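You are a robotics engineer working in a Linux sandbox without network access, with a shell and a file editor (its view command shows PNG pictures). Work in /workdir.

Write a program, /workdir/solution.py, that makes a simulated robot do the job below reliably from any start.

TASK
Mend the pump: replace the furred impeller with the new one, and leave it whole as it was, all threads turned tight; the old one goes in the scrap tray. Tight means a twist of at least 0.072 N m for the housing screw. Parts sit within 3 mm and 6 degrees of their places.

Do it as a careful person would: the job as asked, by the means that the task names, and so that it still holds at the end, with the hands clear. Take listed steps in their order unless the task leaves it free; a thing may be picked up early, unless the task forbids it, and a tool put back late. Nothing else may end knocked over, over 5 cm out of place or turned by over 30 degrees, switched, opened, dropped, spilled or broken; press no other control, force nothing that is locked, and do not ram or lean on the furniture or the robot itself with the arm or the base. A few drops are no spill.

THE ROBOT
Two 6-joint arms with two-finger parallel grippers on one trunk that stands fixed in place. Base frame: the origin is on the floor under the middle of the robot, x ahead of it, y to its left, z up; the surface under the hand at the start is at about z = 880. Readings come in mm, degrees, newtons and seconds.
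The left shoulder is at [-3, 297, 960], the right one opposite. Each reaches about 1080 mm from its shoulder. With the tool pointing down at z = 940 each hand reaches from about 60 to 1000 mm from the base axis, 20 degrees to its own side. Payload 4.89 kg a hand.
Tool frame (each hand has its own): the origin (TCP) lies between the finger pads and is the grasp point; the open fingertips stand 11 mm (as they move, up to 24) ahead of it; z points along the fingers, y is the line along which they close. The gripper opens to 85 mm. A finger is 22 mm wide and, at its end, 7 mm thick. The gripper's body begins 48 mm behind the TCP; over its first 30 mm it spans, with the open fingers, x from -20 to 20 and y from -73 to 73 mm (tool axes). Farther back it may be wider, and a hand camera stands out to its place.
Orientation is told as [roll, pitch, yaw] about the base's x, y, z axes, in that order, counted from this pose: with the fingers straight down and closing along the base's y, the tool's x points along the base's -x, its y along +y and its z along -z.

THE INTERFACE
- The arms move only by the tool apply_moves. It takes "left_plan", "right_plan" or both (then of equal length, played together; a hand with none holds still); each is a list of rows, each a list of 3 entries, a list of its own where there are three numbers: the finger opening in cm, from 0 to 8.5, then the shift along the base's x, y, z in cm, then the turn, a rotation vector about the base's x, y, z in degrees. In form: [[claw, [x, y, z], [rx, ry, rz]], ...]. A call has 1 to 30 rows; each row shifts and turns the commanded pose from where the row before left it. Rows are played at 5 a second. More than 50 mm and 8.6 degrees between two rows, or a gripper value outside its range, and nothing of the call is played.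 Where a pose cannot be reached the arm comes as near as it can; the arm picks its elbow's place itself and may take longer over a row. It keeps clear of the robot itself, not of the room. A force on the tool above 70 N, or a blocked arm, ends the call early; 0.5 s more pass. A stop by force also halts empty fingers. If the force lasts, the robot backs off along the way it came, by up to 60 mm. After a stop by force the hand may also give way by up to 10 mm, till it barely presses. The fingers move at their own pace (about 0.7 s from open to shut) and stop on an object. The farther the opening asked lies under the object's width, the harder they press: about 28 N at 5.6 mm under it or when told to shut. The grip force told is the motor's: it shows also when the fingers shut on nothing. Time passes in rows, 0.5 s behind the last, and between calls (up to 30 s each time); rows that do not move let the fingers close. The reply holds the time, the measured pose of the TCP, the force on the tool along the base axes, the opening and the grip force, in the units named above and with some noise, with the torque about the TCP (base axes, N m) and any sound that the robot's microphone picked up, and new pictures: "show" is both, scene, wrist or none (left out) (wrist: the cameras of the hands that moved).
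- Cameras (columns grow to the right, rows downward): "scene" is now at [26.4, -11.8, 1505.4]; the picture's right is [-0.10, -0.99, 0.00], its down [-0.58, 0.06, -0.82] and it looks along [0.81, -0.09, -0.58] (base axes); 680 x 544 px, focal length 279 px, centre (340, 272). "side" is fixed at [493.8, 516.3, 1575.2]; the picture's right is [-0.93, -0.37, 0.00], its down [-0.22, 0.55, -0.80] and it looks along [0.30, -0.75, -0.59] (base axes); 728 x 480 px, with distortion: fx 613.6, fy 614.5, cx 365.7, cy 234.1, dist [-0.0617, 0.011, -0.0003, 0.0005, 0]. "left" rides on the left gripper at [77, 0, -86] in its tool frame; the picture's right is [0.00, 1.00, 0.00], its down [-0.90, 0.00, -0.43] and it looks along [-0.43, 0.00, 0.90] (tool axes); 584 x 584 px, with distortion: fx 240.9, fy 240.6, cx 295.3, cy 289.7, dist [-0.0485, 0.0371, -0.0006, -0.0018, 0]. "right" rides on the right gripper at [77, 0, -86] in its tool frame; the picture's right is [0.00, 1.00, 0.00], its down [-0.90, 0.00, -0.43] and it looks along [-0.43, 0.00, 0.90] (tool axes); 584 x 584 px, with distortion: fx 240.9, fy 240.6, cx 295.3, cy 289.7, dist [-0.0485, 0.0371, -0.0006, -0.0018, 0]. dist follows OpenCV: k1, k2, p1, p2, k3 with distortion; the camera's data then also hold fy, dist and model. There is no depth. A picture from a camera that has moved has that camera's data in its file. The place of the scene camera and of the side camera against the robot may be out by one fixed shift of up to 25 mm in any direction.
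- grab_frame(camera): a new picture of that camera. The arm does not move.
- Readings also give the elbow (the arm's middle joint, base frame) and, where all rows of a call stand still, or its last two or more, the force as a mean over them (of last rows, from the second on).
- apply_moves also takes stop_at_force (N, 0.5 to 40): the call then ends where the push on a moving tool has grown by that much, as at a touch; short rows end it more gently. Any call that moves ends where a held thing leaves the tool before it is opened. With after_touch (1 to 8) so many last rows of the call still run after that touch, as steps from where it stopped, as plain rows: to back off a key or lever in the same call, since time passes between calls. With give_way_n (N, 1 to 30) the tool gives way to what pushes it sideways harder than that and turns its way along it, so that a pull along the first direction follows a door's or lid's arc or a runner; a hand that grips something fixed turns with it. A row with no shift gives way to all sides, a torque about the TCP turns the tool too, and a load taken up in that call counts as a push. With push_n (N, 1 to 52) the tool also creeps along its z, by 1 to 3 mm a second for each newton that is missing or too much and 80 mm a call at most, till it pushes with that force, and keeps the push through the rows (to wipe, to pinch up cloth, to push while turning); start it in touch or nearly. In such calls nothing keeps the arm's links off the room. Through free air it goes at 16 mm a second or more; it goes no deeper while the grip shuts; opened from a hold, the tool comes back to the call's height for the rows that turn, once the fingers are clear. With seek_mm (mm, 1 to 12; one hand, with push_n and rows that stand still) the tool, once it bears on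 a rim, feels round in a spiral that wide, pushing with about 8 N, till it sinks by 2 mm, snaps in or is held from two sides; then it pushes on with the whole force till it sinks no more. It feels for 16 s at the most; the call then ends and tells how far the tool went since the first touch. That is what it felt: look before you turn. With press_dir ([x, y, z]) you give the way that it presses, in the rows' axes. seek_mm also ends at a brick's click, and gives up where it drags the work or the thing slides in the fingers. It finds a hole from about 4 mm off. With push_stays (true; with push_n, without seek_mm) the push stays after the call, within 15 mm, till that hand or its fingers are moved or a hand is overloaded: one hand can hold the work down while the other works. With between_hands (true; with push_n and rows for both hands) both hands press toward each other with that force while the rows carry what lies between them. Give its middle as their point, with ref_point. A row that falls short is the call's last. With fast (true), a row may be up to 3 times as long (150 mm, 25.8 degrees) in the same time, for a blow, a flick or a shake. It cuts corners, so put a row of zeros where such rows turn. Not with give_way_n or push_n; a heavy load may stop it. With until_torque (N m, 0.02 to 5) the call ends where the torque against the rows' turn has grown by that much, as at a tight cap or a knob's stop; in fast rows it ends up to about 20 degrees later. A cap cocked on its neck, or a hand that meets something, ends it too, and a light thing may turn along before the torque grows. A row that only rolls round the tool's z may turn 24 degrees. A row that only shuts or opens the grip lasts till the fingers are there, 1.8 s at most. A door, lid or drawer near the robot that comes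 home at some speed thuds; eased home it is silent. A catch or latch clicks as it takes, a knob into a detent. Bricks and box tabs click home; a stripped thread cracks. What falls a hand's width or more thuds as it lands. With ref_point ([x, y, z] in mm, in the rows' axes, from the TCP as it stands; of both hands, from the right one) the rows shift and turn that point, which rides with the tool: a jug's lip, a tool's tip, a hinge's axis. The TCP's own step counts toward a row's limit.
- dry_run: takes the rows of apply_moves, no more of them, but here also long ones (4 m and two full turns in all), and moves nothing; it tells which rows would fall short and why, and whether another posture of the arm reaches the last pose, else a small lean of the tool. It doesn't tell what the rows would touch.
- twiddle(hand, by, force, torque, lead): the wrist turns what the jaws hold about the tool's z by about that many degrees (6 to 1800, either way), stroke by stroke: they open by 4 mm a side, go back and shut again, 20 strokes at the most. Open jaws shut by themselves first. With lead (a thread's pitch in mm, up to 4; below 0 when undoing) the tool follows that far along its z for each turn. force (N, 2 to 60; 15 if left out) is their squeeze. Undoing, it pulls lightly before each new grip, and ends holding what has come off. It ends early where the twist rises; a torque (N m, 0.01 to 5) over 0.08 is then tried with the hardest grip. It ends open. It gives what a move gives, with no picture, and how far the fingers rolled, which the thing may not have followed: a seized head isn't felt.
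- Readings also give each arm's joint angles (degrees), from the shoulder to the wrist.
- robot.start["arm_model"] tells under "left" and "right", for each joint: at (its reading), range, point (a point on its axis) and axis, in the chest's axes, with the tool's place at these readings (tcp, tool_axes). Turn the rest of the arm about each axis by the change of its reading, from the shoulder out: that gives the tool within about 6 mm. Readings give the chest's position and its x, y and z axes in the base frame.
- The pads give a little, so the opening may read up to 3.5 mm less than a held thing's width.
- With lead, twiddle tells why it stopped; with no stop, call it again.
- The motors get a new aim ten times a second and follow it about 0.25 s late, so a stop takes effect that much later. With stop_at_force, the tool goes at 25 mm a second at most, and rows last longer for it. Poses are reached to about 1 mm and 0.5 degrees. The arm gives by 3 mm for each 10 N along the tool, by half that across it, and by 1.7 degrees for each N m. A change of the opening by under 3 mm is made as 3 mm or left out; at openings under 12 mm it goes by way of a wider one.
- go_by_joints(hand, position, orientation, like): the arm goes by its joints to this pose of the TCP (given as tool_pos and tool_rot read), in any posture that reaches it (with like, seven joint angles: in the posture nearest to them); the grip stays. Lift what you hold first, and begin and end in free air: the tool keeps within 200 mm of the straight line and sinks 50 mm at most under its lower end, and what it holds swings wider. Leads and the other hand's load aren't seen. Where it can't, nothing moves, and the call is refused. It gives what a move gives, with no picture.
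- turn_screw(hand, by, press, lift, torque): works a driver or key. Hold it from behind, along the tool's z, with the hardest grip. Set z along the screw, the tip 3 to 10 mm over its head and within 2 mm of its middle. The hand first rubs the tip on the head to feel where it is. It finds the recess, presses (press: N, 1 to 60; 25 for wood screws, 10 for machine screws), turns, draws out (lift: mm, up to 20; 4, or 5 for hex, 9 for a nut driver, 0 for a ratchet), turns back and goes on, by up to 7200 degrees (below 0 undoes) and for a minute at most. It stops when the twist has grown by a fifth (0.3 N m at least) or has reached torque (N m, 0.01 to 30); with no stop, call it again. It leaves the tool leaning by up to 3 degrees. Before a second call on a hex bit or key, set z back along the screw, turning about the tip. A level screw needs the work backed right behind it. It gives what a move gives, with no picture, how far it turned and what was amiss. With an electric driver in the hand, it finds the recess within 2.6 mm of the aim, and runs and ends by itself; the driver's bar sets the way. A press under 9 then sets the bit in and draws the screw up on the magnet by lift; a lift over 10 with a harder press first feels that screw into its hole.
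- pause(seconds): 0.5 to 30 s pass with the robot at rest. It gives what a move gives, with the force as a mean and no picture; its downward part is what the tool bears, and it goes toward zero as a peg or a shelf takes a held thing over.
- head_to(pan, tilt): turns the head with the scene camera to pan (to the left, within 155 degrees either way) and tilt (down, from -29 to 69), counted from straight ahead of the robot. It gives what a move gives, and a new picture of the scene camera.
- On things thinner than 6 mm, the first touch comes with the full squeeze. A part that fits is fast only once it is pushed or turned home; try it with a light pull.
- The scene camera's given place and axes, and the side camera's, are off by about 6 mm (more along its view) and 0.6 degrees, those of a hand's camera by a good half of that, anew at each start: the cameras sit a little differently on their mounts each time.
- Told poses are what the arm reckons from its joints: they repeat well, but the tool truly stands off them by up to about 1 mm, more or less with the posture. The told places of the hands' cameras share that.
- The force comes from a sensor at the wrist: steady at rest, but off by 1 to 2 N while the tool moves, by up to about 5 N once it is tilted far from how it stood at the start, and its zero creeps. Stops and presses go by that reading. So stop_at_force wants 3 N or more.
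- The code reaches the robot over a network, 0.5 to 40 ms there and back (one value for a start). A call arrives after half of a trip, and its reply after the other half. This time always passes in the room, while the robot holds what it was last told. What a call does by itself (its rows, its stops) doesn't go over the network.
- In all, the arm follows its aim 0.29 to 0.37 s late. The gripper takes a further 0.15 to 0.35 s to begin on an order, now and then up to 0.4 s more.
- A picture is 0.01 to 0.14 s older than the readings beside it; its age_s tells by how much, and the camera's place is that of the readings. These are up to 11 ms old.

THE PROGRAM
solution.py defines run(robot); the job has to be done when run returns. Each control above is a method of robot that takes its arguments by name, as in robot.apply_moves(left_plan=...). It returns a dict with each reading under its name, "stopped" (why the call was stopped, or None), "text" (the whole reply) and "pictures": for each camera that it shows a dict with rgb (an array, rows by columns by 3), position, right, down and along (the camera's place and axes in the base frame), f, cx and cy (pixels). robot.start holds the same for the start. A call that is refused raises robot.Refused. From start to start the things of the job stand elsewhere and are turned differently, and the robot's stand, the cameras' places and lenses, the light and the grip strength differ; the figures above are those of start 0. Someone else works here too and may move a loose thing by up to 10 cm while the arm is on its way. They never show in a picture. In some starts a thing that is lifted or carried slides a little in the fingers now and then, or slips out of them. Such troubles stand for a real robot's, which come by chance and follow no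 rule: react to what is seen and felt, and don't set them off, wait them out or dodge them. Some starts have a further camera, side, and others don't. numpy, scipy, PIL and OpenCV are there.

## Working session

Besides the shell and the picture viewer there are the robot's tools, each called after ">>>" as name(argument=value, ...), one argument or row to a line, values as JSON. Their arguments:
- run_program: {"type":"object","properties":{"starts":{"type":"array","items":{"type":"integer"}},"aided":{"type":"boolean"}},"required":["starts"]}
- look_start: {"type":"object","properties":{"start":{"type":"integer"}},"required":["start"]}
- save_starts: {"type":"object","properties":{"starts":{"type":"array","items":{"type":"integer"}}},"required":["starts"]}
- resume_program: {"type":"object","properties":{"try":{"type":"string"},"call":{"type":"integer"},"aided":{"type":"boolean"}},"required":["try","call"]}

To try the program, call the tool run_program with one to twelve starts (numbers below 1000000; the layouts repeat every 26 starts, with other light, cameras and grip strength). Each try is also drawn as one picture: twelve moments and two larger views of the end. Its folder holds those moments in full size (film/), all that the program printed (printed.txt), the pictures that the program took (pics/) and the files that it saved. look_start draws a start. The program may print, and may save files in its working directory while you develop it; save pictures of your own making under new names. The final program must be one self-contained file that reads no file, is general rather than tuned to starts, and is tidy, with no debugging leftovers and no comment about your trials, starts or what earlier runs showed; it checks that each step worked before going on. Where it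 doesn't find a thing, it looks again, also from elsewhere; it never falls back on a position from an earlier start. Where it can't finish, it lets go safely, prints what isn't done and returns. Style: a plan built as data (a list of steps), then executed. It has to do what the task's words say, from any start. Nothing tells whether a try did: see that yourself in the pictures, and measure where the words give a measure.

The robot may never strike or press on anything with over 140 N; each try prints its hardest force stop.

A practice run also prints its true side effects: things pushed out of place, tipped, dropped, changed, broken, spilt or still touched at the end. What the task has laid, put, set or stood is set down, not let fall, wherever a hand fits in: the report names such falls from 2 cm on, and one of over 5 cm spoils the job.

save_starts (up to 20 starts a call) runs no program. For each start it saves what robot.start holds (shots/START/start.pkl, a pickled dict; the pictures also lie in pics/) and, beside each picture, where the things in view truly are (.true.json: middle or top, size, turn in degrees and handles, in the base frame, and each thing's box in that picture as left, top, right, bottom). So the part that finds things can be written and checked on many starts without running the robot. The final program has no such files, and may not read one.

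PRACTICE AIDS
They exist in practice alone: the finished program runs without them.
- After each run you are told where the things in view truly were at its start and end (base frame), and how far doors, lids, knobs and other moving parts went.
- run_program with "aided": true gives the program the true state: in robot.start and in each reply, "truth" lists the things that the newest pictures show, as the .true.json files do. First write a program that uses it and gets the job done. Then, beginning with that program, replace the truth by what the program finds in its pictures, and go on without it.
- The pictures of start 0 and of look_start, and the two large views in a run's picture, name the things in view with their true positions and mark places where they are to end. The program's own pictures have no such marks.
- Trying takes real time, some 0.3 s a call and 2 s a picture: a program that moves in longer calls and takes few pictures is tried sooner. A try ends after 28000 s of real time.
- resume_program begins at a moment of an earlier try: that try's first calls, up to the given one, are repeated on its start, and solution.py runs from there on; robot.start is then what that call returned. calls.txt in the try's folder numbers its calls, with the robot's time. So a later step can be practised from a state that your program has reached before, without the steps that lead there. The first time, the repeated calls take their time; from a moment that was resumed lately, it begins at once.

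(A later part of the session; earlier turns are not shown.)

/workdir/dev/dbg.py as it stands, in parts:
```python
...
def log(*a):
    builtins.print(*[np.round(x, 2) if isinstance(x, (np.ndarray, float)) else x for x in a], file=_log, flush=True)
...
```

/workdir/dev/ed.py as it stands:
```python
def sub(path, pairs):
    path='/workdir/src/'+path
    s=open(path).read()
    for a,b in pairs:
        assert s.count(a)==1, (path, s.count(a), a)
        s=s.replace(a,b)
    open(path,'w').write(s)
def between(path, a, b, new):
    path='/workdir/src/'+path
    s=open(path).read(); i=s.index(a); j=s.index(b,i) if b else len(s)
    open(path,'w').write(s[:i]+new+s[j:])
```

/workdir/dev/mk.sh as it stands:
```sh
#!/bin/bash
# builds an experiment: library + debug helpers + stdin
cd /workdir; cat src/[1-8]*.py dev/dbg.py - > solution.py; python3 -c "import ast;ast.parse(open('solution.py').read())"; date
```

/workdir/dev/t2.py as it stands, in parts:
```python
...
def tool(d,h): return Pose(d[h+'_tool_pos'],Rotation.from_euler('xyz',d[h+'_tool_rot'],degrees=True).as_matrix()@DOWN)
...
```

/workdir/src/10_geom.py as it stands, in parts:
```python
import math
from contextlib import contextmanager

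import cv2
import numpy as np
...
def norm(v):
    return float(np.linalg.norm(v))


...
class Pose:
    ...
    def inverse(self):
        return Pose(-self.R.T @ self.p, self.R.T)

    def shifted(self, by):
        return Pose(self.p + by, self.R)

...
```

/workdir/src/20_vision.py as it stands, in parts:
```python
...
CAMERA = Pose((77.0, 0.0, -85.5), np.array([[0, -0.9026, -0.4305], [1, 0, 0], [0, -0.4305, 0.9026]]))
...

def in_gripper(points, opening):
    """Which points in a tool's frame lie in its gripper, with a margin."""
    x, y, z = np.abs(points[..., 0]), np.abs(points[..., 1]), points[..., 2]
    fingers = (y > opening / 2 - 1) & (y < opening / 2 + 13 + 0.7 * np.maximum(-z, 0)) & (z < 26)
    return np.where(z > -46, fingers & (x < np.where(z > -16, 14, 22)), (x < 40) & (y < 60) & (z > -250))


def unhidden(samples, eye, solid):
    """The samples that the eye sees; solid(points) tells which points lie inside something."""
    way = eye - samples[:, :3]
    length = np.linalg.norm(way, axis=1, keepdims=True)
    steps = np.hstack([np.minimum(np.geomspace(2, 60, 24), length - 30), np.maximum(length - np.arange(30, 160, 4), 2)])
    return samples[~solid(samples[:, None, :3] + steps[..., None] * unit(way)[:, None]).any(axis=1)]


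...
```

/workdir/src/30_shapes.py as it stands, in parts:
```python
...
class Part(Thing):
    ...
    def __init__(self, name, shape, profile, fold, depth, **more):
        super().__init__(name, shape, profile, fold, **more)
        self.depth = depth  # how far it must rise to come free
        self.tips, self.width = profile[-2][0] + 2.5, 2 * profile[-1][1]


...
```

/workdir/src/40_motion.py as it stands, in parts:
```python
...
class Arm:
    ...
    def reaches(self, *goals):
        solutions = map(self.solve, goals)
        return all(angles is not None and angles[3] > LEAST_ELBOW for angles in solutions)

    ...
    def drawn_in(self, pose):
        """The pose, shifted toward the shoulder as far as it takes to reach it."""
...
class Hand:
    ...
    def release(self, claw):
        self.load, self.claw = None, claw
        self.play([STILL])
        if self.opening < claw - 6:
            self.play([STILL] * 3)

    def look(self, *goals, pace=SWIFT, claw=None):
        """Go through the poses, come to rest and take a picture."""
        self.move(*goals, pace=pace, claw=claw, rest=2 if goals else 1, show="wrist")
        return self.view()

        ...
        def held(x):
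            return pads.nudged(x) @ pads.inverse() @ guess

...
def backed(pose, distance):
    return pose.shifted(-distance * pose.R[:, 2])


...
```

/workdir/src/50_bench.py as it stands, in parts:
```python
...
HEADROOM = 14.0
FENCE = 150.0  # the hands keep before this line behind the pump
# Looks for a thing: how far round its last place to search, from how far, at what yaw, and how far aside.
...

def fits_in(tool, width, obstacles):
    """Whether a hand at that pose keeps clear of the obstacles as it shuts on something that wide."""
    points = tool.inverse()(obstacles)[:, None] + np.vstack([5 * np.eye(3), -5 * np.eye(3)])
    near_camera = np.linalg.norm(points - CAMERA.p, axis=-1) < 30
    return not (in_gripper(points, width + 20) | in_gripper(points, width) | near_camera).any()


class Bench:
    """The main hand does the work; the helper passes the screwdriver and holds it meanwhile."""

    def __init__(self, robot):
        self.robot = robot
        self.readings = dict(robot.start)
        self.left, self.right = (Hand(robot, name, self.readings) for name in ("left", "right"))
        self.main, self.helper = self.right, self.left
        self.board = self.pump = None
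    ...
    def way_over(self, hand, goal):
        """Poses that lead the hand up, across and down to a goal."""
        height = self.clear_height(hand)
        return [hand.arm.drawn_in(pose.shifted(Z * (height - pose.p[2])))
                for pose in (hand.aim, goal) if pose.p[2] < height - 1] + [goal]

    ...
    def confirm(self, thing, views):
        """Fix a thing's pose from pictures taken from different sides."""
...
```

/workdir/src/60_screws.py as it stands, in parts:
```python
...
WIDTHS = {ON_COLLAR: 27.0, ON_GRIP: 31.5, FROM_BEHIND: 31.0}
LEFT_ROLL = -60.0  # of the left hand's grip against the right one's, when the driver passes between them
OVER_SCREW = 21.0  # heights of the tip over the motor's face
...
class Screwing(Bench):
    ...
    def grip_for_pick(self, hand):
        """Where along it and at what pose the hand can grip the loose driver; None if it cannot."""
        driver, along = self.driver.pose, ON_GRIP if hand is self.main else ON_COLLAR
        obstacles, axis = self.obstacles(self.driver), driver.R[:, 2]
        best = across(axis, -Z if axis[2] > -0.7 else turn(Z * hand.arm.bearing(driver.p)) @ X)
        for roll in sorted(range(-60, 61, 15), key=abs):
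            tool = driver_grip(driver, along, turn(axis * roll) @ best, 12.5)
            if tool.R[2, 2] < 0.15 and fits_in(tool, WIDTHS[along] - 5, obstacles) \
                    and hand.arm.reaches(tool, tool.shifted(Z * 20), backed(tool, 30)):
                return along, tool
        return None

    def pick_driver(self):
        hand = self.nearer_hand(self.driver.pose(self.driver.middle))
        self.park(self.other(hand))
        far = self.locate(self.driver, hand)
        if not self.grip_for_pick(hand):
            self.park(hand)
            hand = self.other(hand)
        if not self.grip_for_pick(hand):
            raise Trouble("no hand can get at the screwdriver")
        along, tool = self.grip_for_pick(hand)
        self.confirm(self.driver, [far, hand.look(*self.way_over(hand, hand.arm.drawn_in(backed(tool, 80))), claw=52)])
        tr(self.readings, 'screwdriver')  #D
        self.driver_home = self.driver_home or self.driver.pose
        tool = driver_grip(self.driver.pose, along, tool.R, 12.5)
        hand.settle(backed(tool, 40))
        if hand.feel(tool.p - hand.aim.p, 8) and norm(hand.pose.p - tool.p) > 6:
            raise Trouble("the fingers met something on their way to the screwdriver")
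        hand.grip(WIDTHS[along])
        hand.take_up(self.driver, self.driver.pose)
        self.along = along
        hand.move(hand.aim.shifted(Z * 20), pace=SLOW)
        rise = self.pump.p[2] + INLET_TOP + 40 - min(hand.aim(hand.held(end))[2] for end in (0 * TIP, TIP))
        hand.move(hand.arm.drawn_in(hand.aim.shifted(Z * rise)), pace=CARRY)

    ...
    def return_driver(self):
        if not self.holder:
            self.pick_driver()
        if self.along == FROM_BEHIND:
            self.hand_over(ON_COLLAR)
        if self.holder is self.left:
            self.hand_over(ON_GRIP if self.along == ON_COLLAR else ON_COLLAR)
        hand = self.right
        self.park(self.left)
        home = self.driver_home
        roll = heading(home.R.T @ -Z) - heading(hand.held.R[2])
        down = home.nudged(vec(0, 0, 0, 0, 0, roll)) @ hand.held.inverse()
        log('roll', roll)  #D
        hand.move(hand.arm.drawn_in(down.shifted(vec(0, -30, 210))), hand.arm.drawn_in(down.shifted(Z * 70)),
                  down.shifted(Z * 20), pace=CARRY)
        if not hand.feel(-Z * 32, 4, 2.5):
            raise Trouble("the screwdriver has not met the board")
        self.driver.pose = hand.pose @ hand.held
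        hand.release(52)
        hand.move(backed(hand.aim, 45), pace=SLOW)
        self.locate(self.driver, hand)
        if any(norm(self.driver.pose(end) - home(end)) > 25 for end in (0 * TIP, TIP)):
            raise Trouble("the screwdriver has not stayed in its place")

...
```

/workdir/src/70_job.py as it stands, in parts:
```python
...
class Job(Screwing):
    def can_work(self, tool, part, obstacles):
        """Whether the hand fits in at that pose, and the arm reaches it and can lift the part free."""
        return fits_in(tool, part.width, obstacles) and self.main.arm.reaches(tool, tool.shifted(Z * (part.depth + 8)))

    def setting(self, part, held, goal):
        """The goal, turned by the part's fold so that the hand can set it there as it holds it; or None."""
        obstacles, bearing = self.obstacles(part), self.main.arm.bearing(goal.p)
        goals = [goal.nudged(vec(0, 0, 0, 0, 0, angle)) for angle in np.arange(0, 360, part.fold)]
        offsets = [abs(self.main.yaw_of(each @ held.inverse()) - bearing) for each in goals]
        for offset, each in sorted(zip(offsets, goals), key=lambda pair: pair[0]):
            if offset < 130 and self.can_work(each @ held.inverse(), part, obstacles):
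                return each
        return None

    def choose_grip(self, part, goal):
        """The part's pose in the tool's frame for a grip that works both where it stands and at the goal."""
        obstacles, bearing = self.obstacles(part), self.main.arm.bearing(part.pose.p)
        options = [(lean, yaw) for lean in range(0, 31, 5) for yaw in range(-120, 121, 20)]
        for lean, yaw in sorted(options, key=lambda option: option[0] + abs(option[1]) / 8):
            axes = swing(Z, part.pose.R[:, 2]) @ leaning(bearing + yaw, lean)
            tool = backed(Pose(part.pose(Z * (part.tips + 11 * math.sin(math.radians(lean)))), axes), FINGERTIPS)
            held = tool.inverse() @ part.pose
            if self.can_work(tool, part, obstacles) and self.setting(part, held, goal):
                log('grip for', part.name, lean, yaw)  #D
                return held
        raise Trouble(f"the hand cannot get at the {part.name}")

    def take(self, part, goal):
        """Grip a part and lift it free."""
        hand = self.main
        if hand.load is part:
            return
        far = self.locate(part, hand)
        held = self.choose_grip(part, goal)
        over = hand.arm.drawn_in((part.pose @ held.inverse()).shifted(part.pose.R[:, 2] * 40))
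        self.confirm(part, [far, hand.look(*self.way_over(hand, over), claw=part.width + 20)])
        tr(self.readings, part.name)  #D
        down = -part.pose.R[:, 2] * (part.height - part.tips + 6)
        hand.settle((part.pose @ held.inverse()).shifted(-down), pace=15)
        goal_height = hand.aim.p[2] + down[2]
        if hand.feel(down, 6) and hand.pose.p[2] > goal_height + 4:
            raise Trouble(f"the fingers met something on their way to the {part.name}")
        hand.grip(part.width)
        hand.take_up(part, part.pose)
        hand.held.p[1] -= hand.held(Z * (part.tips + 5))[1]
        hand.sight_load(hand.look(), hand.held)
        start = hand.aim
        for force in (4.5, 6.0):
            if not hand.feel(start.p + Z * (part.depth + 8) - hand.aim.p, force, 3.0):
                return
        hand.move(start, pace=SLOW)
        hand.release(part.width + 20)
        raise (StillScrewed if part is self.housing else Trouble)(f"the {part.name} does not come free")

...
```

View /tmp/a.png

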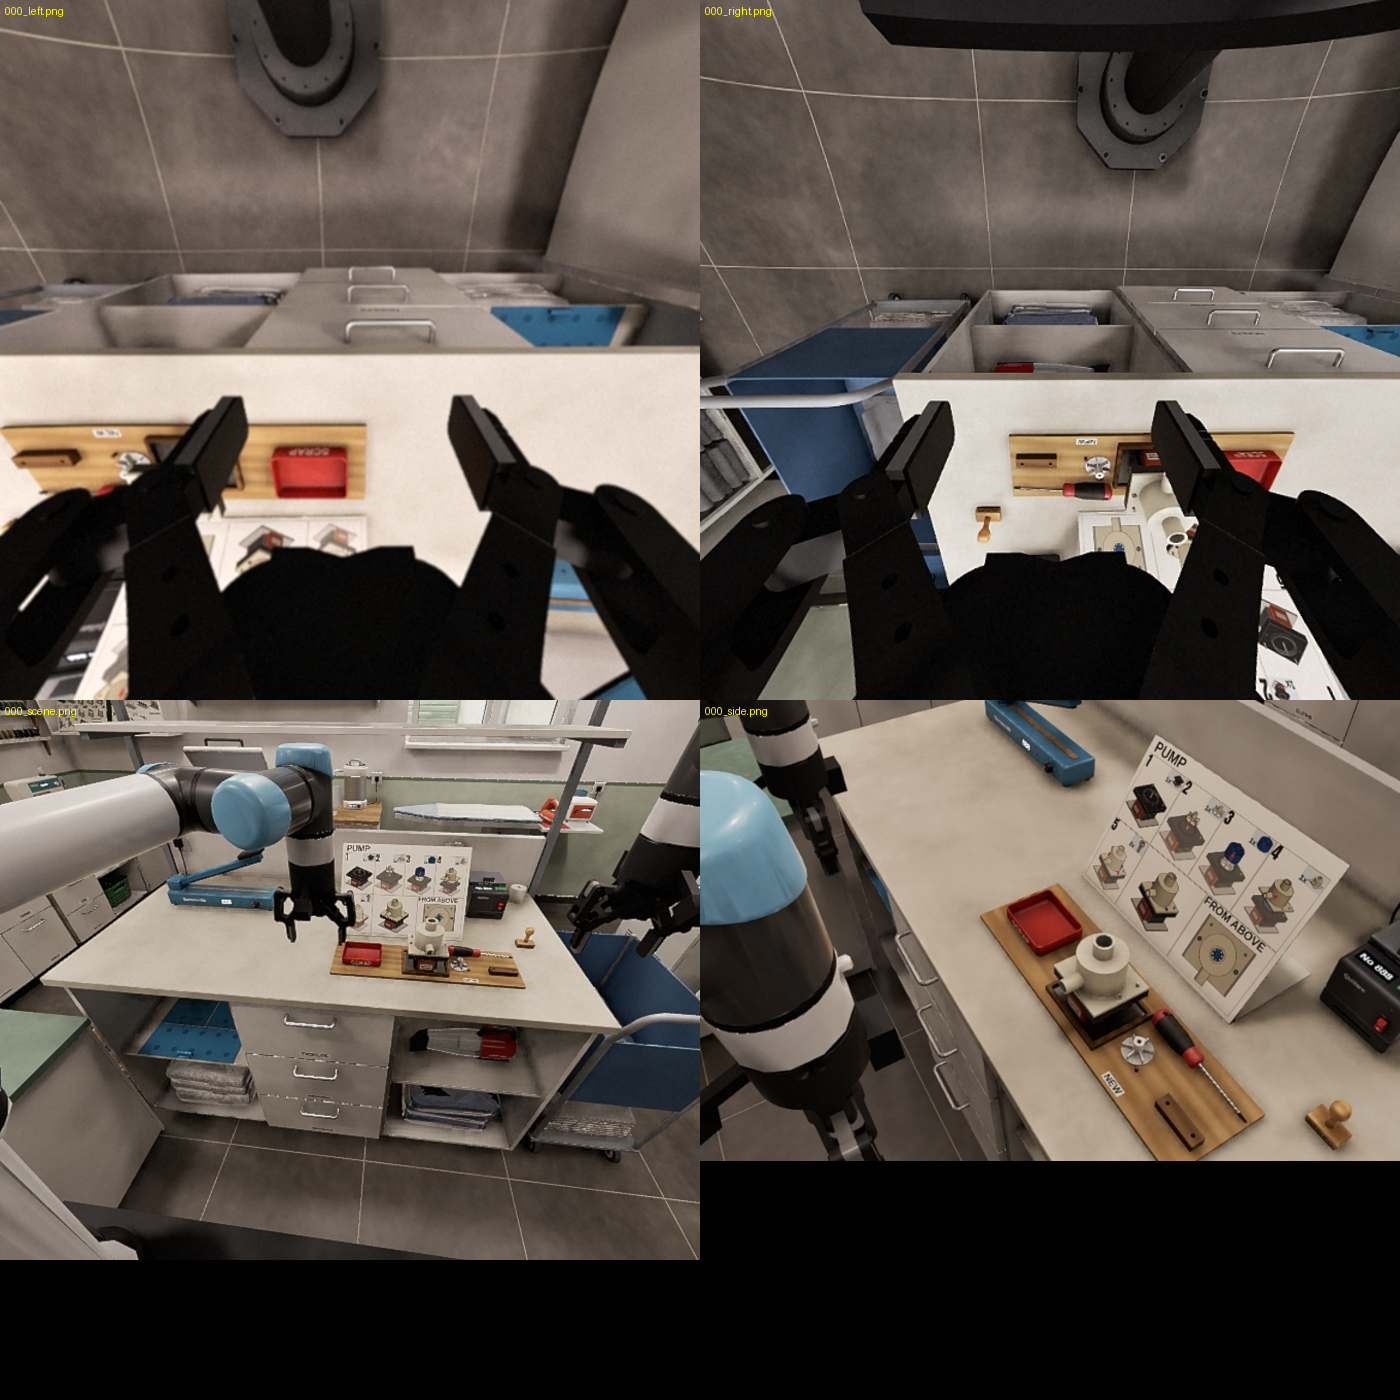

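```bash
cd /workdir && python3 - <<'E'
import sys; sys.path.insert(0,'dev')
from ed import *
between('20_vision.py','def in_gripper(','def unhidden(','''def in_gripper(points, opening, margin=3.0):
    """Which points in a tool's frame lie in its gripper, or within the margin of it."""
    x, y, z = np.abs(points[..., 0]) - margin, np.abs(points[..., 1]), points[..., 2] - margin
    fingers = (y > opening / 2 - 1) & (y - margin < opening / 2 + 9 + 0.7 * np.maximum(-points[..., 2], 0)) & (z < 23)
    return np.where(z > -49, fingers & (x < np.where(z > -19, 11, 19)), (x < 37) & (y - margin < 57) & (z > -250))


''')
between('50_bench.py','def fits_in(','class Bench','''def fits_in(tool, width, claw, obstacles, margin):
    """Whether a hand at that pose keeps clear of the obstacles as it shuts from claw to width."""
    points = tool.inverse()(obstacles)
    near_camera = np.linalg.norm(points - CAMERA.p, axis=-1) < 26 + margin
    return not (in_gripper(points, claw, margin) | in_gripper(points, width, margin) | near_camera).any()


''')
sub('50_bench.py',[("FENCE = 150.0","MARGINS = (8.0, 4.0, 0.0)  # round the hand: the widest that can be had is kept\nFENCE = 150.0")])
sub('60_screws.py',[
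('''        for roll in sorted(range(-60, 61, 15), key=abs):
''','''        for margin, roll in product(MARGINS, sorted(range(-60, 61, 15), key=abs)):
'''),
("fits_in(tool, WIDTHS[along] - 5, obstacles)","fits_in(tool, WIDTHS[along], ROUND_HANDLE, obstacles, margin)"),
("        self.confirm(self.driver, [far, hand.look(*self.way_over(hand, hand.arm.drawn_in(backed(tool, 80))), claw=52)])","        near = hand.look(*self.way_over(hand, hand.arm.drawn_in(backed(tool, 80))), claw=ROUND_HANDLE)\n        self.confirm(self.driver, [far, near])"),
("hand.release(52)","hand.release(ROUND_HANDLE)"),
("LEFT_ROLL =","ROUND_HANDLE = 46.0  # the opening that passes round the handle\nLEFT_ROLL ="),
])
sub('10_geom.py',[("from contextlib import contextmanager\n","from contextlib import contextmanager\nfrom itertools import product\n")])
sub('70_job.py',[
('''    def can_work(self, tool, part, obstacles):''','''    def can_work(self, tool, part, obstacles, margin):'''),
('''        return fits_in(tool, part.width, obstacles) and self.main.arm.reaches(tool, tool.shifted(Z * (part.depth + 8)))''',
'''        return fits_in(tool, part.width, part.claw, obstacles, margin) \\
            and self.main.arm.reaches(tool, tool.shifted(Z * (part.depth + 8)))'''),
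("def setting(self, part, held, goal):","def setting(self, part, held, goal, margins=MARGINS):"),
('''        for offset, each in sorted(zip(offsets, goals), key=lambda pair: pair[0]):
            if offset < 130 and self.can_work(each @ held.inverse(), part, obstacles):''',
'''        for margin, (offset, each) in product(margins, sorted(zip(offsets, goals), key=lambda pair: pair[0])):
            if offset < 130 and self.can_work(each @ held.inverse(), part, obstacles, margin):'''),
('''        options = [(lean, yaw) for lean in range(0, 31, 5) for yaw in range(-120, 121, 20)]
        for lean, yaw in sorted(options, key=lambda option: option[0] + abs(option[1]) / 8):''',
'''        options = sorted(product(range(0, 31, 5), range(-120, 121, 20)), key=lambda both: both[0] + abs(both[1]) / 8)
        for margin, (lean, yaw) in product(MARGINS, options):'''),
("if self.can_work(tool, part, obstacles) and self.setting(part, held, goal):","if self.can_work(tool, part, obstacles, margin) and self.setting(part, held, goal, [margin]):"),
("log('grip for', part.name, lean, yaw)","log('grip for', part.name, lean, yaw, margin)"),
("claw=part.width + 20)","claw=part.claw)"),
('''        hand.release(part.width + 20)
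        raise''','''        hand.release(part.claw)
        raise'''),
('''        hand.release(part.width + 20)
        hand.move''','''        hand.release(part.claw)
        hand.move'''),
])
sub('30_shapes.py',[("        self.tips, self.width = profile[-2][0] + 2.5, 2 * profile[-1][1]\n","        self.tips, self.width = profile[-2][0] + 2.5, 2 * profile[-1][1]  # of the fingers on its stem\n        self.claw = self.width + 20\n")])
E
time dev/mockall.sh "()" 40 | paste - - 
```

```text
start 0	   t 796 calls 361 pics 115 [6.8, 6.8] {
start 1	   t 753 calls 338 pics 111 [6.8, 6.8] {
start 2	   t 795 calls 361 pics 115 [6.8, 6.8] {
start 3	   t 752 calls 338 pics 111 [6.8, 6.8] {
start 4	   t 795 calls 361 pics 115 [6.8, 6.8] {
start 5	   t 754 calls 338 pics 111 [6.8, 6.8] {
start 6	   t 794 calls 361 pics 115 [6.8, 6.8] {
start 7	   t 752 calls 338 pics 111 [6.8, 6.8] {
start 8	   t 793 calls 361 pics 115 [6.8, 6.8] {
start 9	   t 794 calls 361 pics 115 [6.8, 6.8] {
start 10	   t 754 calls 338 pics 111 [6.8, 6.8] {
start 11	   t 793 calls 361 pics 115 [6.8, 6.8] {
start 12	   t 795 calls 361 pics 115 [6.8, 6.8] {
start 13	   t 793 calls 361 pics 115 [6.8, 6.8] {
start 14	   t 752 calls 338 pics 111 [6.8, 6.8] {
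start 15	   t 793 calls 361 pics 115 [6.8, 6.8] {
start 16	   t 752 calls 338 pics 111 [6.8, 6.8] {
start 17	   t 796 calls 361 pics 115 [6.8, 6.8] {
start 18	   t 752 calls 338 pics 111 [6.8, 6.8] {
start 19	   t 792 calls 361 pics 115 [6.8, 6.8] {
start 20	   t 794 calls 361 pics 115 [6.8, 6.8] {
start 21	   t 793 calls 361 pics 115 [6.8, 6.8] {
start 22	   t 752 calls 338 pics 111 [6.8, 6.8] {
start 23	   t 793 calls 361 pics 115 [6.8, 6.8] {
start 24	   t 794 calls 361 pics 115 [6.8, 6.8] {
start 25	   t 753 calls 338 pics 111 [6.8, 6.8] {
real	2m2.954s
user	3m57.466s
sys	0m0.623s
```

```bash
cd /workdir && dev/mk.sh < /dev/null
```

```text
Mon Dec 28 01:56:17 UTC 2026
```

>>> run_program(
  starts=[0,1,2,3,4,7,9,11,16,21],
  aided=true,
)

```text
start 0: the program ran to its end; ended at 1013 s after 438 calls; force stops 0; side effects: none; picture: runs/020_start0/film.png
truly, at the start (base frame, mm): new impeller middle [710.0, -297.0, 901.0], turned 110.0 degrees; pump housing middle [786.0, -120.0, 998.0], turned -90.0 degrees; housing screw middle [795.0, -72.0, 957.0], turned -90.0 degrees; housing screw middle [795.0, -168.0, 957.0], turned -90.0 degrees; drainpump scrap top [825.0, 3.0, 894.0], turned -179.0 degrees; cross screwdriver middle [855.0, -295.0, 905.0], turned -90.0 degrees; washed stamp middle [950.0, -460.0, 915.0], turned -90.0 degrees
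truly, at the end (base frame, mm): new impeller middle [795.0, -120.0, 969.0], turned 159.0 degrees; pump housing middle [786.0, -120.0, 998.0], turned -90.0 degrees; housing screw middle [795.0, -72.0, 957.0], turned -136.0 degrees; housing screw middle [795.0, -168.0, 957.0], turned 31.0 degrees; furred impeller middle [826.0, 3.0, 907.0], turned -89.0 degrees; drainpump scrap top [825.0, 3.0, 894.0], turned -179.0 degrees; cross screwdriver middle [856.0, -295.0, 905.0], turned -89.0 degrees; pump motor middle [795.0, -120.0, 934.0], turned -90.0 degrees; drain pump job board middle [805.0, -120.0, 893.0], turned -90.0 degrees; washed stamp middle [950.0, -460.0, 915.0], turned -90.0 degrees
truly, parts that move: ticket printer power switch turns from 0 (shut) to 24 (open) degrees: -0 at the start, -0 to -0 on the way, -0 at the end; ticket printer print key slides from 0 (shut) to 3 (open) mm: -0 at the start, -0 to -0 on the way, -0 at the end; ticket printer lid turns from 0 (shut) to 95 (open) degrees: -0 at the start, -0 to -0 on the way, -0 at the end; tickets drawer slides from 0 (shut) to 390 (open) mm: 0 at the start, 0 to 0 on the way, 0 at the end
[ WARN:0@850.759] global loadsave.cpp:1063 imwrite_ Unsupported depth image for selected encoder is fallbacked to CV_8U.
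Done: the pump has its new impeller and both screws are tight.

start 1: the program ran to its end; ended at 1037 s after 439 calls; force stops 0; side effects: none; picture: runs/020_start1/film.png
truly, at the start (base frame, mm): new impeller middle [710.0, -114.0, 901.0], turned -84.0 degrees; strainer middle [795.0, 30.0, 981.0], turned -90.0 degrees; pump housing middle [786.0, 30.0, 998.0], turned -90.0 degrees; housing screw middle [795.0, 78.0, 957.0], turned -90.0 degrees; housing screw middle [795.0, -18.0, 957.0], turned -90.0 degrees; drainpump scrap top [805.0, 220.0, 894.0], turned -90.0 degrees; scrap tray middle [805.0, 220.0, 904.0], turned -90.0 degrees; pump motor middle [795.0, 30.0, 934.0], turned -90.0 degrees
truly, at the end (base frame, mm): new impeller middle [795.0, 29.0, 969.0], turned -90.0 degrees; strainer middle [795.0, 29.0, 981.0], turned -89.0 degrees; pump housing middle [786.0, 29.0, 998.0], turned -90.0 degrees; housing screw middle [795.0, 77.0, 957.0], turned 23.0 degrees; housing screw middle [795.0, -19.0, 957.0], turned 4.0 degrees; furred impeller middle [805.0, 219.0, 907.0], turned -63.0 degrees; drainpump scrap top [805.0, 220.0, 894.0], turned -90.0 degrees; scrap tray middle [805.0, 220.0, 904.0], turned -90.0 degrees; cross screwdriver middle [853.0, -146.0, 905.0], turned -90.0 degrees; washed stamp middle [950.0, -310.0, 915.0], turned -90.0 degrees
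truly, parts that move: ticket printer power switch turns from 0 (shut) to 24 (open) degrees: -0 at the start, -0 to -0 on the way, -0 at the end; ticket printer print key slides from 0 (shut) to 3 (open) mm: -0 at the start, -0 to -0 on the way, -0 at the end; ticket printer lid turns from 0 (shut) to 95 (open) degrees: -0 at the start, -0 to -0 on the way, -0 at the end; tickets drawer slides from 0 (shut) to 390 (open) mm: 0 at the start, 0 to 0 on the way, 0 at the end
Trying to undo the left screw: the screw does not come up.
[ WARN:0@928.591] global loadsave.cpp:1063 imwrite_ Unsupported depth image for selected encoder is fallbacked to CV_8U.
Done: the pump has its new impeller and both screws are tight.

start 2: the program ran to its end; ended at 1702 s after 780 calls; force stops 0; side effects: none; picture: runs/020_start2/film.png
truly, at the start (base frame, mm): new impeller middle [708.0, -246.0, 900.0], turned -117.0 degrees; strainer middle [795.0, -70.0, 981.0], turned -90.0 degrees; pump housing middle [786.0, -70.0, 998.0], turned -90.0 degrees; housing screw middle [795.0, -22.0, 957.0], turned -90.0 degrees; housing screw middle [795.0, -118.0, 957.0], turned -90.0 degrees; drainpump scrap top [817.0, 69.0, 894.0], turned -17.0 degrees
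truly, at the end (base frame, mm): new impeller middle [795.0, -71.0, 969.0], turned -90.0 degrees; strainer middle [795.0, -71.0, 981.0], turned -91.0 degrees; pump housing middle [786.0, -71.0, 998.0], turned -90.0 degrees; housing screw middle [795.0, -22.0, 957.0], turned 99.0 degrees; housing screw middle [795.0, -118.0, 957.0], turned 155.0 degrees; furred impeller middle [817.0, 68.0, 907.0], turned -106.0 degrees; drainpump scrap top [817.0, 69.0, 894.0], turned -17.0 degrees; pump motor middle [795.0, -70.0, 934.0], turned -90.0 degrees; washed stamp middle [950.0, -410.0, 915.0], turned -90.0 degrees
truly, parts that move: ticket printer power switch turns from 0 (shut) to 24 (open) degrees: -0 at the start, -0 to -0 on the way, -0 at the end; ticket printer print key slides from 0 (shut) to 3 (open) mm: -0 at the start, -0 to -0 on the way, -0 at the end; ticket printer lid turns from 0 (shut) to 95 (open) degrees: -0 at the start, -0 to -0 on the way, -0 at the end; tickets drawer slides from 0 (shut) to 390 (open) mm: 0 at the start, 0 to 0 on the way, 0 at the end
Trying to undo the left screw: the screw does not come up.
Trying to undo the right screw: the screwdriver has slid too far in the grip.
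Trying to undo the right screw: the screw does not come up.
[ WARN:0@1665.887] global loadsave.cpp:1063 imwrite_ Unsupported depth image for selected encoder is fallbacked to CV_8U.
Trying to tighten the left screw: the screwdriver has slid too far in the grip.
Trying to put the screwdriver back: the screwdriver has slipped out of the right hand.
Trying to put the screwdriver back: no hand can get at the screwdriver.
Trying to put the screwdriver back: no hand can get at the screwdriver.
Trying to put the screwdriver back: no hand can get at the screwdriver.
Trying to put the screwdriver back: no hand can get at the screwdriver.
Not done: put the screwdriver back; clear the hands.

start 3: the program ran to its end; ended at 1009 s after 431 calls; force stops 0; side effects: none; picture: runs/020_start3/film.png
truly, at the start (base frame, mm): new impeller middle [679.0, -21.0, 903.0], turned 174.0 degrees; pump housing middle [736.0, 80.0, 998.0], turned -90.0 degrees; housing screw middle [745.0, 128.0, 957.0], turned -90.0 degrees; drainpump scrap top [755.0, 270.0, 894.0], turned -90.0 degrees; cross screwdriver middle [805.0, -95.0, 905.0], turned -90.0 degrees; pump motor middle [745.0, 80.0, 934.0], turned -90.0 degrees; scrap tray middle [755.0, 270.0, 904.0], turned -90.0 degrees; drain pump job board middle [755.0, 80.0, 893.0], turned -90.0 degrees
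truly, at the end (base frame, mm): new impeller middle [746.0, 79.0, 969.0], turned -149.0 degrees; pump housing middle [737.0, 79.0, 998.0], turned -90.0 degrees; housing screw middle [746.0, 127.0, 957.0], turned 37.0 degrees; housing screw middle [746.0, 31.0, 957.0], turned 33.0 degrees; furred impeller middle [754.0, 269.0, 907.0], turned -61.0 degrees; drainpump scrap top [755.0, 270.0, 894.0], turned -90.0 degrees; scrap tray middle [755.0, 270.0, 904.0], turned -90.0 degrees; pump motor middle [746.0, 79.0, 934.0], turned -90.0 degrees; washed stamp middle [900.0, -260.0, 915.0], turned -90.0 degrees; drain pump job board middle [755.0, 79.0, 893.0], turned -90.0 degrees; cross screwdriver middle [803.0, -95.0, 905.0], turned -91.0 degrees
truly, parts that move: ticket printer power switch turns from 0 (shut) to 24 (open) degrees: -0 at the start, -0 to -0 on the way, -0 at the end; ticket printer print key slides from 0 (shut) to 3 (open) mm: -0 at the start, -0 to -0 on the way, -0 at the end; ticket printer lid turns from 0 (shut) to 95 (open) degrees: -0 at the start, -0 to -0 on the way, -0 at the end; tickets drawer slides from 0 (shut) to 390 (open) mm: 0 at the start, 0 to 0 on the way, 0 at the end
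[ WARN:0@789.879] global loadsave.cpp:1063 imwrite_ Unsupported depth image for selected encoder is fallbacked to CV_8U.
Done: the pump has its new impeller and both screws are tight.

start 4: the program ran to its end; ended at 1390 s after 617 calls; force stops 0; side effects: none; picture: runs/020_start4/film.png
truly, at the start (base frame, mm): new impeller middle [776.0, -239.0, 903.0], turned 108.0 degrees; pump housing middle [836.0, -120.0, 998.0], turned -90.0 degrees; housing screw middle [845.0, -72.0, 957.0], turned -90.0 degrees; housing screw middle [845.0, -168.0, 957.0], turned -90.0 degrees; drainpump scrap top [855.0, 70.0, 894.0], turned -90.0 degrees
truly, at the end (base frame, mm): new impeller middle [845.0, -120.0, 969.0], turned 90.0 degrees; pump housing middle [836.0, -119.0, 998.0], turned -91.0 degrees; housing screw middle [846.0, -72.0, 957.0], turned -141.0 degrees; furred impeller middle [857.0, 69.0, 907.0], turned -62.0 degrees; drainpump scrap top [855.0, 70.0, 894.0], turned -90.0 degrees; cross screwdriver middle [907.0, -295.0, 905.0], turned -90.0 degrees; pump motor middle [845.0, -120.0, 934.0], turned -91.0 degrees; drain pump job board middle [855.0, -120.0, 893.0], turned -90.0 degrees
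truly, parts that move: ticket printer power switch turns from 0 (shut) to 24 (open) degrees: -0 at the start, -0 to -0 on the way, -0 at the end; ticket printer print key slides from 0 (shut) to 3 (open) mm: -0 at the start, -0 to -0 on the way, -0 at the end; ticket printer lid turns from 0 (shut) to 95 (open) degrees: -0 at the start, -0 to -0 on the way, -0 at the end; tickets drawer slides from 0 (shut) to 390 (open) mm: 0 at the start, 0 to 0 on the way, 0 at the end
Trying to undo the left screw: the screw does not come up.
Trying to undo the right screw: the screwdriver has slid too far in the grip.
Trying to undo the right screw: the screwdriver has slid too far in the grip.
[ WARN:0@1287.269] global loadsave.cpp:1063 imwrite_ Unsupported depth image for selected encoder is fallbacked to CV_8U.
Trying to fit the strainer: the strainer does not sit right.
Done: the pump has its new impeller and both screws are tight.

start 7: the program ran to its end; ended at 1053 s after 465 calls; force stops 0; side effects: none; picture: runs/020_start7/film.png
truly, at the start (base frame, mm): new impeller middle [737.0, -79.0, 903.0], turned 178.0 degrees; strainer middle [745.0, 80.0, 981.0], turned -90.0 degrees; pump housing middle [736.0, 80.0, 998.0], turned -90.0 degrees; housing screw middle [745.0, 128.0, 957.0], turned -90.0 degrees; housing screw middle [745.0, 32.0, 957.0], turned -90.0 degrees; furred impeller middle [745.0, 80.0, 969.0], turned -90.0 degrees; drainpump scrap top [755.0, 270.0, 894.0], turned -90.0 degrees; scrap tray middle [755.0, 270.0, 904.0], turned -90.0 degrees; pump motor middle [745.0, 80.0, 934.0], turned -90.0 degrees; drain pump job board middle [755.0, 80.0, 893.0], turned -90.0 degrees
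truly, at the end (base frame, mm): new impeller middle [745.0, 79.0, 969.0], turned -149.0 degrees; strainer middle [745.0, 80.0, 981.0], turned -89.0 degrees; pump housing middle [736.0, 80.0, 998.0], turned -90.0 degrees; housing screw middle [745.0, 127.0, 957.0], turned 10.0 degrees; housing screw middle [745.0, 31.0, 957.0], turned -1.0 degrees; furred impeller middle [755.0, 269.0, 907.0], turned -63.0 degrees; drainpump scrap top [755.0, 270.0, 894.0], turned -90.0 degrees; scrap tray middle [755.0, 270.0, 904.0], turned -90.0 degrees; pump motor middle [745.0, 79.0, 934.0], turned -90.0 degrees; washed stamp middle [900.0, -260.0, 915.0], turned -90.0 degrees; drain pump job board middle [755.0, 79.0, 893.0], turned -90.0 degrees; cross screwdriver middle [807.0, -96.0, 903.0], turned -86.0 degrees
truly, parts that move: ticket printer power switch turns from 0 (shut) to 24 (open) degrees: -0 at the start, -0 to -0 on the way, -0 at the end; ticket printer print key slides from 0 (shut) to 3 (open) mm: -0 at the start, -0 to -0 on the way, -0 at the end; tickets drawer slides from 0 (shut) to 390 (open) mm: 0 at the start, 0 to 0 on the way, 0 at the end
[ WARN:0@847.242] global loadsave.cpp:1063 imwrite_ Unsupported depth image for selected encoder is fallbacked to CV_8U.
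Trying to fit the new impeller: the new impeller does not sit right.
Trying to put the screwdriver back: the screwdriver has not stayed in its place.
Trying to put the screwdriver back: the fingers met something on their way to the screwdriver.
Trying to put the screwdriver back: the screwdriver is no longer where it was seen.
Trying to put the screwdriver back: the screwdriver is no longer where it was seen.
Trying to put the screwdriver back: the screwdriver is no longer where it was seen.
Not done: put the screwdriver back; clear the hands.

start 9: the program ran to its end; ended at 1132 s after 507 calls; force stops 0; side effects: none; picture: runs/020_start9/film.png
truly, at the start (base frame, mm): new impeller middle [775.0, -150.0, 903.0], turned -90.0 degrees; strainer middle [795.0, -20.0, 981.0], turned -90.0 degrees; pump housing middle [786.0, -20.0, 998.0], turned -90.0 degrees; housing screw middle [795.0, 28.0, 957.0], turned -90.0 degrees; housing screw middle [795.0, -68.0, 957.0], turned -90.0 degrees; drainpump scrap top [841.0, 103.0, 894.0], turned -180.0 degrees; cross screwdriver middle [855.0, -195.0, 905.0], turned -90.0 degrees; pump motor middle [795.0, -20.0, 934.0], turned -90.0 degrees; scrap tray middle [841.0, 103.0, 904.0], turned -180.0 degrees
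truly, at the end (base frame, mm): new impeller middle [794.0, -21.0, 969.0], turned -91.0 degrees; strainer middle [794.0, -21.0, 981.0], turned -90.0 degrees; pump housing middle [786.0, -20.0, 998.0], turned -90.0 degrees; housing screw middle [795.0, 28.0, 957.0], turned 38.0 degrees; housing screw middle [795.0, -68.0, 957.0], turned 41.0 degrees; furred impeller middle [840.0, 102.0, 907.0], turned -90.0 degrees; drainpump scrap top [841.0, 103.0, 894.0], turned -180.0 degrees; cross screwdriver middle [857.0, -195.0, 905.0], turned -90.0 degrees; washed stamp middle [950.0, -360.0, 915.0], turned -90.0 degrees; scrap tray middle [841.0, 103.0, 904.0], turned -180.0 degrees
truly, parts that move: ticket printer power switch turns from 0 (shut) to 24 (open) degrees: -0 at the start, -0 to -0 on the way, -0 at the end; ticket printer print key slides from 0 (shut) to 3 (open) mm: -0 at the start, -0 to -0 on the way, -0 at the end; ticket printer lid turns from 0 (shut) to 95 (open) degrees: -0 at the start, -0 to -0 on the way, -0 at the end; tickets drawer slides from 0 (shut) to 390 (open) mm: 0 at the start, 0 to 0 on the way, 0 at the end
Trying to undo the right screw: the screwdriver has slid too far in the grip.
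[ WARN:0@996.161] global loadsave.cpp:1063 imwrite_ Unsupported depth image for selected encoder is fallbacked to CV_8U.
Trying to put the furred impeller in the scrap tray: the furred impeller has moved in the fingers.
Done: the pump has its new impeller and both screws are tight.

start 11: the program ran to its end; ended at 991 s after 424 calls; force stops 0; side effects: none; picture: runs/020_start11/film.png
truly, at the start (base frame, mm): new impeller middle [846.0, -224.0, 903.0], turned -169.0 degrees; pump housing middle [836.0, -120.0, 998.0], turned -90.0 degrees; housing screw middle [845.0, -168.0, 957.0], turned -90.0 degrees; drainpump scrap top [855.0, 70.0, 894.0], turned -90.0 degrees; scrap tray middle [855.0, 70.0, 904.0], turned -90.0 degrees
truly, at the end (base frame, mm): new impeller middle [846.0, -120.0, 969.0], turned 150.0 degrees; pump housing middle [837.0, -120.0, 998.0], turned -90.0 degrees; housing screw middle [845.0, -168.0, 957.0], turned 23.0 degrees; furred impeller middle [857.0, 69.0, 907.0], turned -60.0 degrees; drainpump scrap top [855.0, 70.0, 894.0], turned -90.0 degrees; cross screwdriver middle [906.0, -295.0, 905.0], turned -90.0 degrees; pump motor middle [845.0, -120.0, 934.0], turned -90.0 degrees; drain pump job board middle [855.0, -120.0, 893.0], turned -90.0 degrees
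truly, parts that move: ticket printer power switch turns from 0 (shut) to 24 (open) degrees: -0 at the start, -0 to -0 on the way, -0 at the end; ticket printer print key slides from 0 (shut) to 3 (open) mm: -0 at the start, -0 to -0 on the way, -0 at the end; ticket printer lid turns from 0 (shut) to 95 (open) degrees: -0 at the start, -0 to -0 on the way, -0 at the end; tickets drawer slides from 0 (shut) to 390 (open) mm: 0 at the start, 0 to 0 on the way, 0 at the end
[ WARN:0@829.986] global loadsave.cpp:1063 imwrite_ Unsupported depth image for selected encoder is fallbacked to CV_8U.
Done: the pump has its new impeller and both screws are tight.

start 16: the program ran to its end; ended at 2106 s after 719 calls; force stops 0; side effects: drainpump driver on the floor; picture: runs/020_start16/film.png
truly, at the start (base frame, mm): new impeller middle [712.0, -97.0, 901.0], turned 9.0 degrees; pump housing middle [786.0, 30.0, 998.0], turned -90.0 degrees; housing screw middle [795.0, -18.0, 957.0], turned -90.0 degrees; drainpump scrap top [793.0, 168.0, 894.0], turned -96.0 degrees; cross screwdriver middle [855.0, -145.0, 905.0], turned -90.0 degrees; pump motor middle [795.0, 30.0, 934.0], turned -90.0 degrees
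truly, at the end (base frame, mm): new impeller middle [796.0, 29.0, 969.0], turned 30.0 degrees; strainer middle [795.0, 29.0, 981.0], turned -91.0 degrees; pump housing middle [786.0, 29.0, 998.0], turned -91.0 degrees; housing screw middle [796.0, 77.0, 957.0], turned 97.0 degrees; housing screw middle [795.0, -19.0, 962.0], turned 126.0 degrees; furred impeller middle [792.0, 167.0, 907.0], turned -67.0 degrees; drainpump scrap top [793.0, 168.0, 894.0], turned -96.0 degrees; scrap tray middle [793.0, 168.0, 904.0], turned -96.0 degrees; washed stamp middle [950.0, -310.0, 915.0], turned -90.0 degrees
truly, parts that move: ticket printer power switch turns from 0 (shut) to 24 (open) degrees: -0 at the start, -0 to -0 on the way, -0 at the end; ticket printer print key slides from 0 (shut) to 3 (open) mm: -0 at the start, -0 to -0 on the way, -0 at the end; ticket printer lid turns from 0 (shut) to 95 (open) degrees: -0 at the start, -0 to -0 on the way, -0 at the end; tickets drawer slides from 0 (shut) to 390 (open) mm: 0 at the start, 0 to 0 on the way, 0 at the end; bag sealer timer dial turns from -80 (shut) to 80 (open) degrees: -80 at the start, -80 to -80 on the way, -80 at the end
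Trying to undo the left screw: the screw does not come up.
Trying to undo the right screw: the screwdriver's tip has not met the screw.
Trying to undo the right screw: the screwdriver does not sit straight in the hand.
[ WARN:0@1413.539] global loadsave.cpp:1063 imwrite_ Unsupported depth image for selected encoder is fallbacked to CV_8U.
Trying to tighten the left screw: the screwdriver does not sit straight in the hand.
Trying to tighten the right screw: the screwdriver is not to be made out in the hand.
Trying to tighten the right screw: the screwdriver has slipped out of the left hand.
Trying to tighten the right screw: the screwdriver is not to be found.
Trying to tighten the right screw: the screwdriver is not to be found.
Trying to tighten the right screw: the screwdriver is not to be found.
Not done: tighten the right screw; put the screwdriver back; clear the hands.

start 21: the program ran to its end; ended at 1564 s after 759 calls; force stops 0; side effects: none; picture: runs/020_start21/film.png
truly, at the start (base frame, mm): new impeller middle [775.0, -150.0, 903.0], turned -90.0 degrees; strainer middle [795.0, -20.0, 981.0], turned -90.0 degrees; pump housing middle [786.0, -20.0, 998.0], turned -90.0 degrees; housing screw middle [795.0, 28.0, 957.0], turned -90.0 degrees; housing screw middle [795.0, -68.0, 957.0], turned -90.0 degrees; furred impeller middle [795.0, -20.0, 969.0], turned -90.0 degrees; drainpump scrap top [787.0, 125.0, 894.0], turned 161.0 degrees; pump motor middle [795.0, -20.0, 934.0], turned -90.0 degrees; cross screwdriver middle [855.0, -195.0, 905.0], turned -90.0 degrees; drain pump job board middle [805.0, -20.0, 893.0], turned -90.0 degrees; scrap tray middle [787.0, 125.0, 904.0], turned 161.0 degrees
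truly, at the end (base frame, mm): new impeller middle [796.0, -20.0, 969.0], turned -90.0 degrees; strainer middle [795.0, -20.0, 981.0], turned -89.0 degrees; pump housing middle [787.0, -21.0, 998.0], turned -90.0 degrees; housing screw middle [796.0, 28.0, 957.0], turned 123.0 degrees; housing screw middle [795.0, -68.0, 957.0], turned -48.0 degrees; furred impeller middle [785.0, 124.0, 907.0], turned -56.0 degrees; drainpump scrap top [787.0, 125.0, 894.0], turned 161.0 degrees; scrap tray middle [787.0, 125.0, 904.0], turned 161.0 degrees; cross screwdriver middle [852.0, -194.0, 905.0], turned -93.0 degrees; washed stamp middle [950.0, -360.0, 915.0], turned -90.0 degrees
truly, parts that move: ticket printer power switch turns from 0 (shut) to 24 (open) degrees: -0 at the start, -0 to -0 on the way, -0 at the end; ticket printer print key slides from 0 (shut) to 3 (open) mm: -0 at the start, -0 to -0 on the way, -0 at the end; tickets drawer slides from 0 (shut) to 390 (open) mm: 0 at the start, 0 to 0 on the way, 0 at the end; ticket printer lid turns from 0 (shut) to 95 (open) degrees: -0 at the start, -0 to -0 on the way, -0 at the end
Trying to undo the left screw: the screwdriver's tip has not met the screw.
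Trying to undo the left screw: the screwdriver has slid too far in the grip.
Trying to undo the left screw: the screwdriver has slid too far in the grip.
Trying to undo the left screw: the screwdriver has slid too far in the grip.
Trying to undo the right screw: the screw does not come up.
Trying to take off the housing: the screwdriver has slipped out of the right hand.
[ WARN:0@1474.769] global loadsave.cpp:1063 imwrite_ Unsupported depth image for selected encoder is fallbacked to CV_8U.
Trying to tighten the left screw: the screwdriver's tip has not met the screw.
Done: the pump has its new impeller and both screws are tight.
```

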